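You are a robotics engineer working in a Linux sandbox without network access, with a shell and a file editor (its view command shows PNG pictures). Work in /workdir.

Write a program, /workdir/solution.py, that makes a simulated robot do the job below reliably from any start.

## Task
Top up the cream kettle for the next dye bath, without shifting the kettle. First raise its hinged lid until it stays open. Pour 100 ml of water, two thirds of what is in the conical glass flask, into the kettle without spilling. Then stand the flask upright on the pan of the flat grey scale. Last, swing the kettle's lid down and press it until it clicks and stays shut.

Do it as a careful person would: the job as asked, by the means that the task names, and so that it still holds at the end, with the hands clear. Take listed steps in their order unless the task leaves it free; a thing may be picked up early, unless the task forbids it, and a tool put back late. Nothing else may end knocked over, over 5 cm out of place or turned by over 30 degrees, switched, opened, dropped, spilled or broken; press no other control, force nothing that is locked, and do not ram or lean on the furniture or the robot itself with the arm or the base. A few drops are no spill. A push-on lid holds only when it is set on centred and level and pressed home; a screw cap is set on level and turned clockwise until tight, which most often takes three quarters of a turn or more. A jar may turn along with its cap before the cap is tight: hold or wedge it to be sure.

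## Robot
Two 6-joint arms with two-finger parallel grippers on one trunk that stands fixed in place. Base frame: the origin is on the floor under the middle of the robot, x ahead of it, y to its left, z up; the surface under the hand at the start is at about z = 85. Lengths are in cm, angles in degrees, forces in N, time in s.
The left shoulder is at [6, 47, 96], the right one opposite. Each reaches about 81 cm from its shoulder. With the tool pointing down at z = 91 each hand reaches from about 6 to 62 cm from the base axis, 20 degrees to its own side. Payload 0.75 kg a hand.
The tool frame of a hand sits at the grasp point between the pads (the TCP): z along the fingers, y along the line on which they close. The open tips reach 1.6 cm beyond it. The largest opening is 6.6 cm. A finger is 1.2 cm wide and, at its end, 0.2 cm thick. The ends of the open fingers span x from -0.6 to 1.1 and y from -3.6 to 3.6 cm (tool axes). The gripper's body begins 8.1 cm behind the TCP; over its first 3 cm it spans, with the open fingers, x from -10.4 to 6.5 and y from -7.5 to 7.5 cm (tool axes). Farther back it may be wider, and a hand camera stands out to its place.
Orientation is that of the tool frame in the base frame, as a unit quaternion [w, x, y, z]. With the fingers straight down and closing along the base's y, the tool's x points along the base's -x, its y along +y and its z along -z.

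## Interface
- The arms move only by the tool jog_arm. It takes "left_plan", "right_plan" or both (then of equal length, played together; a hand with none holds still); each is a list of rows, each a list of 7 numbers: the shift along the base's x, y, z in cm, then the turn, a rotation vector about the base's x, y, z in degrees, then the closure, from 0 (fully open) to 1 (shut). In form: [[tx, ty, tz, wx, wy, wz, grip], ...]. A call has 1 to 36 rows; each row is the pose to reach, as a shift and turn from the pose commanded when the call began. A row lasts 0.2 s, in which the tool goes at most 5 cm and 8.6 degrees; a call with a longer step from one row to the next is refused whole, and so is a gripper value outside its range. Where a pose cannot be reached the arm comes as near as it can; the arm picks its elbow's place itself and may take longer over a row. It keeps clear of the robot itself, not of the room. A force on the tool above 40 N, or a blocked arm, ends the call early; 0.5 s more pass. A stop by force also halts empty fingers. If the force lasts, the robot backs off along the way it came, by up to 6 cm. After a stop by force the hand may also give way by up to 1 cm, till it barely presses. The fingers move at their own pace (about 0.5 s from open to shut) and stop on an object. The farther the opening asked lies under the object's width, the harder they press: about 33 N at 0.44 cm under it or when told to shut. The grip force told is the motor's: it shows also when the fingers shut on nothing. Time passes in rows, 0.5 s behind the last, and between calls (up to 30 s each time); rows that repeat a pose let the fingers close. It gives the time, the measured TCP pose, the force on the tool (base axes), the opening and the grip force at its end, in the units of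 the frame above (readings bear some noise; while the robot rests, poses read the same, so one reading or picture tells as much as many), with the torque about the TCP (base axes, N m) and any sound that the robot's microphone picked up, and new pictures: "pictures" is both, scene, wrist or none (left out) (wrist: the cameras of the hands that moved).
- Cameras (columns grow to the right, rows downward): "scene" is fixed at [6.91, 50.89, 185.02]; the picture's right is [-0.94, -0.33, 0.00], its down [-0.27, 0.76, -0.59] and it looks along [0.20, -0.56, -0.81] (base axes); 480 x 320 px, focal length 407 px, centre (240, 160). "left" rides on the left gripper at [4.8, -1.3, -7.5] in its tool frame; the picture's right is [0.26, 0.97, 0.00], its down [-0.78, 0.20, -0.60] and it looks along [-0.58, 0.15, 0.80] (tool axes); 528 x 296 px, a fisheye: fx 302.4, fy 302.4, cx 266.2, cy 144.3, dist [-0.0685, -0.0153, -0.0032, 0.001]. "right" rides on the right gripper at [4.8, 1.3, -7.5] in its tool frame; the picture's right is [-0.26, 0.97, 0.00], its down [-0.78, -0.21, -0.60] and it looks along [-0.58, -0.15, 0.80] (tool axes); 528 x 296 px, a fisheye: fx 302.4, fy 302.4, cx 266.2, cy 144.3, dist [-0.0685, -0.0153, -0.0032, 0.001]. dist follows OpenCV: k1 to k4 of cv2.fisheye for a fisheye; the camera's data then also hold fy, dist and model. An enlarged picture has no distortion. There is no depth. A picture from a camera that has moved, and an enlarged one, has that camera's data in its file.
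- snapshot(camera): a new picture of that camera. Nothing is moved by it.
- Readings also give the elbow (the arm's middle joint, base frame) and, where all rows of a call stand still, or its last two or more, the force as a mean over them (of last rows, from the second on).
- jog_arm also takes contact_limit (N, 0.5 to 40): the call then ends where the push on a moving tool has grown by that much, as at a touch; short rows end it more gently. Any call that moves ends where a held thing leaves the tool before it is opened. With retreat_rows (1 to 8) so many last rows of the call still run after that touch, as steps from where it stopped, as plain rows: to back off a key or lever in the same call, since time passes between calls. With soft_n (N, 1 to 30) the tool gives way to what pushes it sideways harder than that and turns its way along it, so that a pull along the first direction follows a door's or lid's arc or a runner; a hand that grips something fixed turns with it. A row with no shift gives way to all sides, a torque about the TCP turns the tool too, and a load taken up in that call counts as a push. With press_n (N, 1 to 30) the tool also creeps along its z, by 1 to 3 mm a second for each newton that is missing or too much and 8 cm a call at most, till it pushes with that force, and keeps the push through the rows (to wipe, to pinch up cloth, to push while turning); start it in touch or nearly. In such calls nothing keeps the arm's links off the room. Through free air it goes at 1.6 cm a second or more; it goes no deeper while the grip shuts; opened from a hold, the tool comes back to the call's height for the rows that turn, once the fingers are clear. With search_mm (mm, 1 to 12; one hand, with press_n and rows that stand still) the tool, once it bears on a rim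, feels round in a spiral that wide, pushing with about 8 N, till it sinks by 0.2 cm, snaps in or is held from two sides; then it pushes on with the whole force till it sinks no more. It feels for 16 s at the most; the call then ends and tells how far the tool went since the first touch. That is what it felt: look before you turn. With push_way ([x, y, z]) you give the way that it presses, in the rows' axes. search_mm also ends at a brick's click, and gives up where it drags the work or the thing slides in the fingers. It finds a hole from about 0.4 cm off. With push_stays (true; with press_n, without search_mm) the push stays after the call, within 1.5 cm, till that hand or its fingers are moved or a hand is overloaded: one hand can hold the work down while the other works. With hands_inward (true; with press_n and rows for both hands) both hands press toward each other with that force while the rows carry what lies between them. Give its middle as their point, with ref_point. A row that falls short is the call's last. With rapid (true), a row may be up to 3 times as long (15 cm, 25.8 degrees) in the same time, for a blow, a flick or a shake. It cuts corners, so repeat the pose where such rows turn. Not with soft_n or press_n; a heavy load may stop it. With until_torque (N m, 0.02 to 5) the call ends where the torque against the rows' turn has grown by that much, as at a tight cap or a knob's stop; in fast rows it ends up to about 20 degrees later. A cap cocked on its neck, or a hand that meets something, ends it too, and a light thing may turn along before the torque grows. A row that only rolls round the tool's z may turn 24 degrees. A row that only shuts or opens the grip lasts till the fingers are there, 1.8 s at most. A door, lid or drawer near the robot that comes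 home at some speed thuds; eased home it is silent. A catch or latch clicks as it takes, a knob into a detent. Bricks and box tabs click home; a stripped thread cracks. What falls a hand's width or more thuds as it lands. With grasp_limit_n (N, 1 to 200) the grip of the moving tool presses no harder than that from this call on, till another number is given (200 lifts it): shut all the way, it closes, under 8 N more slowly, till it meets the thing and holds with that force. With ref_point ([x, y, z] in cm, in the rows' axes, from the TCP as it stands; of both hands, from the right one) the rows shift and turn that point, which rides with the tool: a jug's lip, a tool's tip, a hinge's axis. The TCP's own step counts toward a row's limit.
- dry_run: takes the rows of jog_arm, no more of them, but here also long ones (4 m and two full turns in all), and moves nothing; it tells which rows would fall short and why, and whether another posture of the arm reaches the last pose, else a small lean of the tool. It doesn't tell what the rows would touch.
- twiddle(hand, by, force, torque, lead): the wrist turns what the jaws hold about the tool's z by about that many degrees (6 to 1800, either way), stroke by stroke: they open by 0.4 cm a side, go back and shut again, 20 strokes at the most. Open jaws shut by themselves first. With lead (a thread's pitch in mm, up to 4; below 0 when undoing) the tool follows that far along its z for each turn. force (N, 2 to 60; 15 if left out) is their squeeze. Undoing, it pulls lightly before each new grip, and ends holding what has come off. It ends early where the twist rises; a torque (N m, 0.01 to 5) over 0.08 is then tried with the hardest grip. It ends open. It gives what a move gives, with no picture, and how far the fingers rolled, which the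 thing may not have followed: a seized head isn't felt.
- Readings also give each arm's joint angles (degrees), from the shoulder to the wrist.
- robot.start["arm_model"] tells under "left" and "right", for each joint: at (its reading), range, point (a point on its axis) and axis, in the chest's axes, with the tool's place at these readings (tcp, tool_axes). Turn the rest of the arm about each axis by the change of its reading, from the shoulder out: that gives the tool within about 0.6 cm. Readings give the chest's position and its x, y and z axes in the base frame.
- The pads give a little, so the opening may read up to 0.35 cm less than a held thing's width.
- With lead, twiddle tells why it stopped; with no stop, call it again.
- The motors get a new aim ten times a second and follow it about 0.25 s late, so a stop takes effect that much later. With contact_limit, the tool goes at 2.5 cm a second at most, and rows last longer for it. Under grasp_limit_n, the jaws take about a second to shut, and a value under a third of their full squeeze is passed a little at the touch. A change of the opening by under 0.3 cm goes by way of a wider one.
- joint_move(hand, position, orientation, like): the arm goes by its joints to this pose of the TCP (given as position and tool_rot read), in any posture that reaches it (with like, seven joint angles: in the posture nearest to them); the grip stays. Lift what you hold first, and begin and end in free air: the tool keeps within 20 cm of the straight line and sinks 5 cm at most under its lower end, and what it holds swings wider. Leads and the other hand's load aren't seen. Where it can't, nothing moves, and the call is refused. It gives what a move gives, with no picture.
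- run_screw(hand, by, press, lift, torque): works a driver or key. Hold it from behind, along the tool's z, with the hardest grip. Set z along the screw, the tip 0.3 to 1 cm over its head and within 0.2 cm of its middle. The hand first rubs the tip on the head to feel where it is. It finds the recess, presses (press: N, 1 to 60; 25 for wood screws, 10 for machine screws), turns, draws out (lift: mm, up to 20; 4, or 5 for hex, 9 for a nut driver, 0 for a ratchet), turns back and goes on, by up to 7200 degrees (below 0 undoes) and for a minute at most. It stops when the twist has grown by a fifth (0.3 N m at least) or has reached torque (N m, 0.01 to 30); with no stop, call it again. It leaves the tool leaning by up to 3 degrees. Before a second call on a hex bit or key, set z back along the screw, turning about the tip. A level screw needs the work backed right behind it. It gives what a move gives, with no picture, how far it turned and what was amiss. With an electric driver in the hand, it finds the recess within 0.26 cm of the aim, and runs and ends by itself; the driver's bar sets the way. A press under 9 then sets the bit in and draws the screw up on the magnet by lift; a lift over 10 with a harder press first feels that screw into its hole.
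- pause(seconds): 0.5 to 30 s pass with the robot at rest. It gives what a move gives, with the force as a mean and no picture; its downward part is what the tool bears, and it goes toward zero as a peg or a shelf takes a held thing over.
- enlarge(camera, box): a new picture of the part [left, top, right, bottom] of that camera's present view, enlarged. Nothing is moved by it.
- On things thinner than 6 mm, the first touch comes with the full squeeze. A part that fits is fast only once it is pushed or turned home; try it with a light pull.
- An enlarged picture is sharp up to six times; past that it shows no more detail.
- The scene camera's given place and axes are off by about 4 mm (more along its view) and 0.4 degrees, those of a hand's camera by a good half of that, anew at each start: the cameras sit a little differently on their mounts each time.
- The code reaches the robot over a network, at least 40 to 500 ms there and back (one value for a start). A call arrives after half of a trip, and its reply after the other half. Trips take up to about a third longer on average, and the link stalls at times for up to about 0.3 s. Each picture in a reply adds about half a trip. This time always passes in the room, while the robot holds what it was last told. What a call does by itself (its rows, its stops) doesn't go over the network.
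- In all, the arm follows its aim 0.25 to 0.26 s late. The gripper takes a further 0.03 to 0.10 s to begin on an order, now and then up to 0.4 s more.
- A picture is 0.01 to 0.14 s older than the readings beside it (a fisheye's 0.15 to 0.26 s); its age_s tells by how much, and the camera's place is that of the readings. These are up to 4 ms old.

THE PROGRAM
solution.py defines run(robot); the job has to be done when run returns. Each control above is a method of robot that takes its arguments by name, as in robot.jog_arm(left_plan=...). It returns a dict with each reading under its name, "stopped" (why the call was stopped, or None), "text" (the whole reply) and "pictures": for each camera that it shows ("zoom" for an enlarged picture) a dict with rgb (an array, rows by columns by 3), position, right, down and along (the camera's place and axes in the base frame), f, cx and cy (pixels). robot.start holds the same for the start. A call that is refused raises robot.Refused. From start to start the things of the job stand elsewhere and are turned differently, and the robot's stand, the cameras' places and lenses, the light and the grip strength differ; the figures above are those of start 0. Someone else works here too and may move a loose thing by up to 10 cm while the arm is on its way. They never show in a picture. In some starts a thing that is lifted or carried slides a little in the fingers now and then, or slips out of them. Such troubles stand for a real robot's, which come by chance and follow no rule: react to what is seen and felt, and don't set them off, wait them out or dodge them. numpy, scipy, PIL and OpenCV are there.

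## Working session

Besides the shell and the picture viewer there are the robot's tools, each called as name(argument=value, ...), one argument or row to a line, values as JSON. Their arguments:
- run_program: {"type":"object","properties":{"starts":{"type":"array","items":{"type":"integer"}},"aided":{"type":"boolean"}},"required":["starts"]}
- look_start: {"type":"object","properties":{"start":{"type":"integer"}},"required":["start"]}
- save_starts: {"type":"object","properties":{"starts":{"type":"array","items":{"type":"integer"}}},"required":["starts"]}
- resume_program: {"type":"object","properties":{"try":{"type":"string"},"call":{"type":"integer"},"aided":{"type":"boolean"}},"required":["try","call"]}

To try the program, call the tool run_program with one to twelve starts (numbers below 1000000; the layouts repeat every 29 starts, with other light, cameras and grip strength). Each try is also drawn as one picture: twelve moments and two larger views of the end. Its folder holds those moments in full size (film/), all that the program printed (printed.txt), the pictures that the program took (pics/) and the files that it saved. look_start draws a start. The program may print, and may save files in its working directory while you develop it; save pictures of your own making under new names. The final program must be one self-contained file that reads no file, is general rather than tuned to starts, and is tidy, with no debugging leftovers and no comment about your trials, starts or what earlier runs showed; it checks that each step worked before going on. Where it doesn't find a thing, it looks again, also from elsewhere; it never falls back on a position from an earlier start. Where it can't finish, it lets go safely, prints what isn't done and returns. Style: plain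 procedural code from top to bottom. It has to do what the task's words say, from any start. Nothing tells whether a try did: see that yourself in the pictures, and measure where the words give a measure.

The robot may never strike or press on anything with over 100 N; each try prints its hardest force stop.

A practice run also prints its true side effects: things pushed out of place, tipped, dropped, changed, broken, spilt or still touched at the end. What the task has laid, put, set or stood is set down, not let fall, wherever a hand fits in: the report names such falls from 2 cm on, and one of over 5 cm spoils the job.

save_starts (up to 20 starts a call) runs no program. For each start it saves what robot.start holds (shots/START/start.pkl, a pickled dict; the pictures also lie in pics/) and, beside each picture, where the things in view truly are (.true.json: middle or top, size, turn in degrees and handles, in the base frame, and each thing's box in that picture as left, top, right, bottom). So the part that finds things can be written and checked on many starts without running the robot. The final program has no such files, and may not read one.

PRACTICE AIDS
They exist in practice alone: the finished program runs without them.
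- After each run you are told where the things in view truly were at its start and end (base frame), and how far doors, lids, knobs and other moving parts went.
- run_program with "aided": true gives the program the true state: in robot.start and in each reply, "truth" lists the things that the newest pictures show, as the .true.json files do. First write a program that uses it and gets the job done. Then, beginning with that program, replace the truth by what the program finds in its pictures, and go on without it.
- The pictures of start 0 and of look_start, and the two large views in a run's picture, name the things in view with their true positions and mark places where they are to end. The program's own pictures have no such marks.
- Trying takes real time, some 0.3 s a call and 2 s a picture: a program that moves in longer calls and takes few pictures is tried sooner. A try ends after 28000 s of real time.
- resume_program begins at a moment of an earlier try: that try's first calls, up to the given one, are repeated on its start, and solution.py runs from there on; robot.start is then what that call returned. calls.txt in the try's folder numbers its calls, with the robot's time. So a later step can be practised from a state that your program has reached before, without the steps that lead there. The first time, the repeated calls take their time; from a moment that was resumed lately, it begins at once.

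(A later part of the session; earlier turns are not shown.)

View /workdir/pics/a.png

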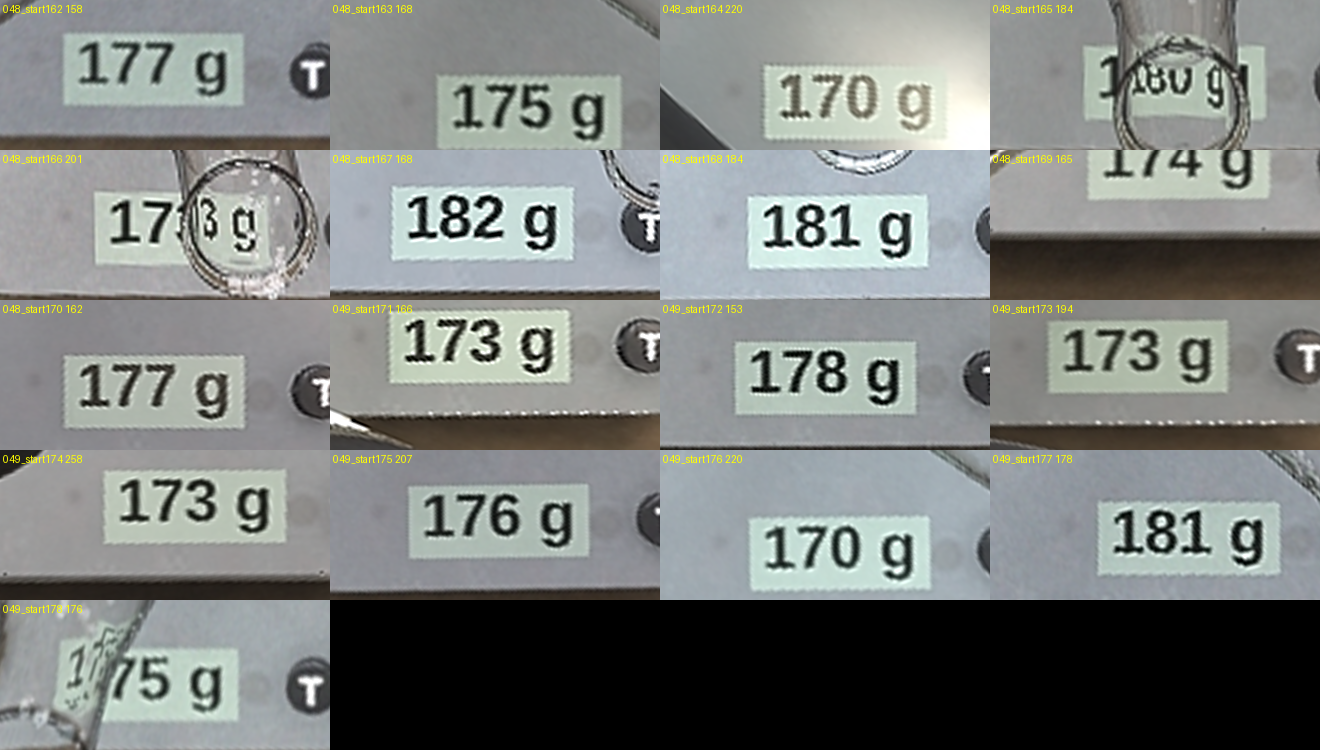

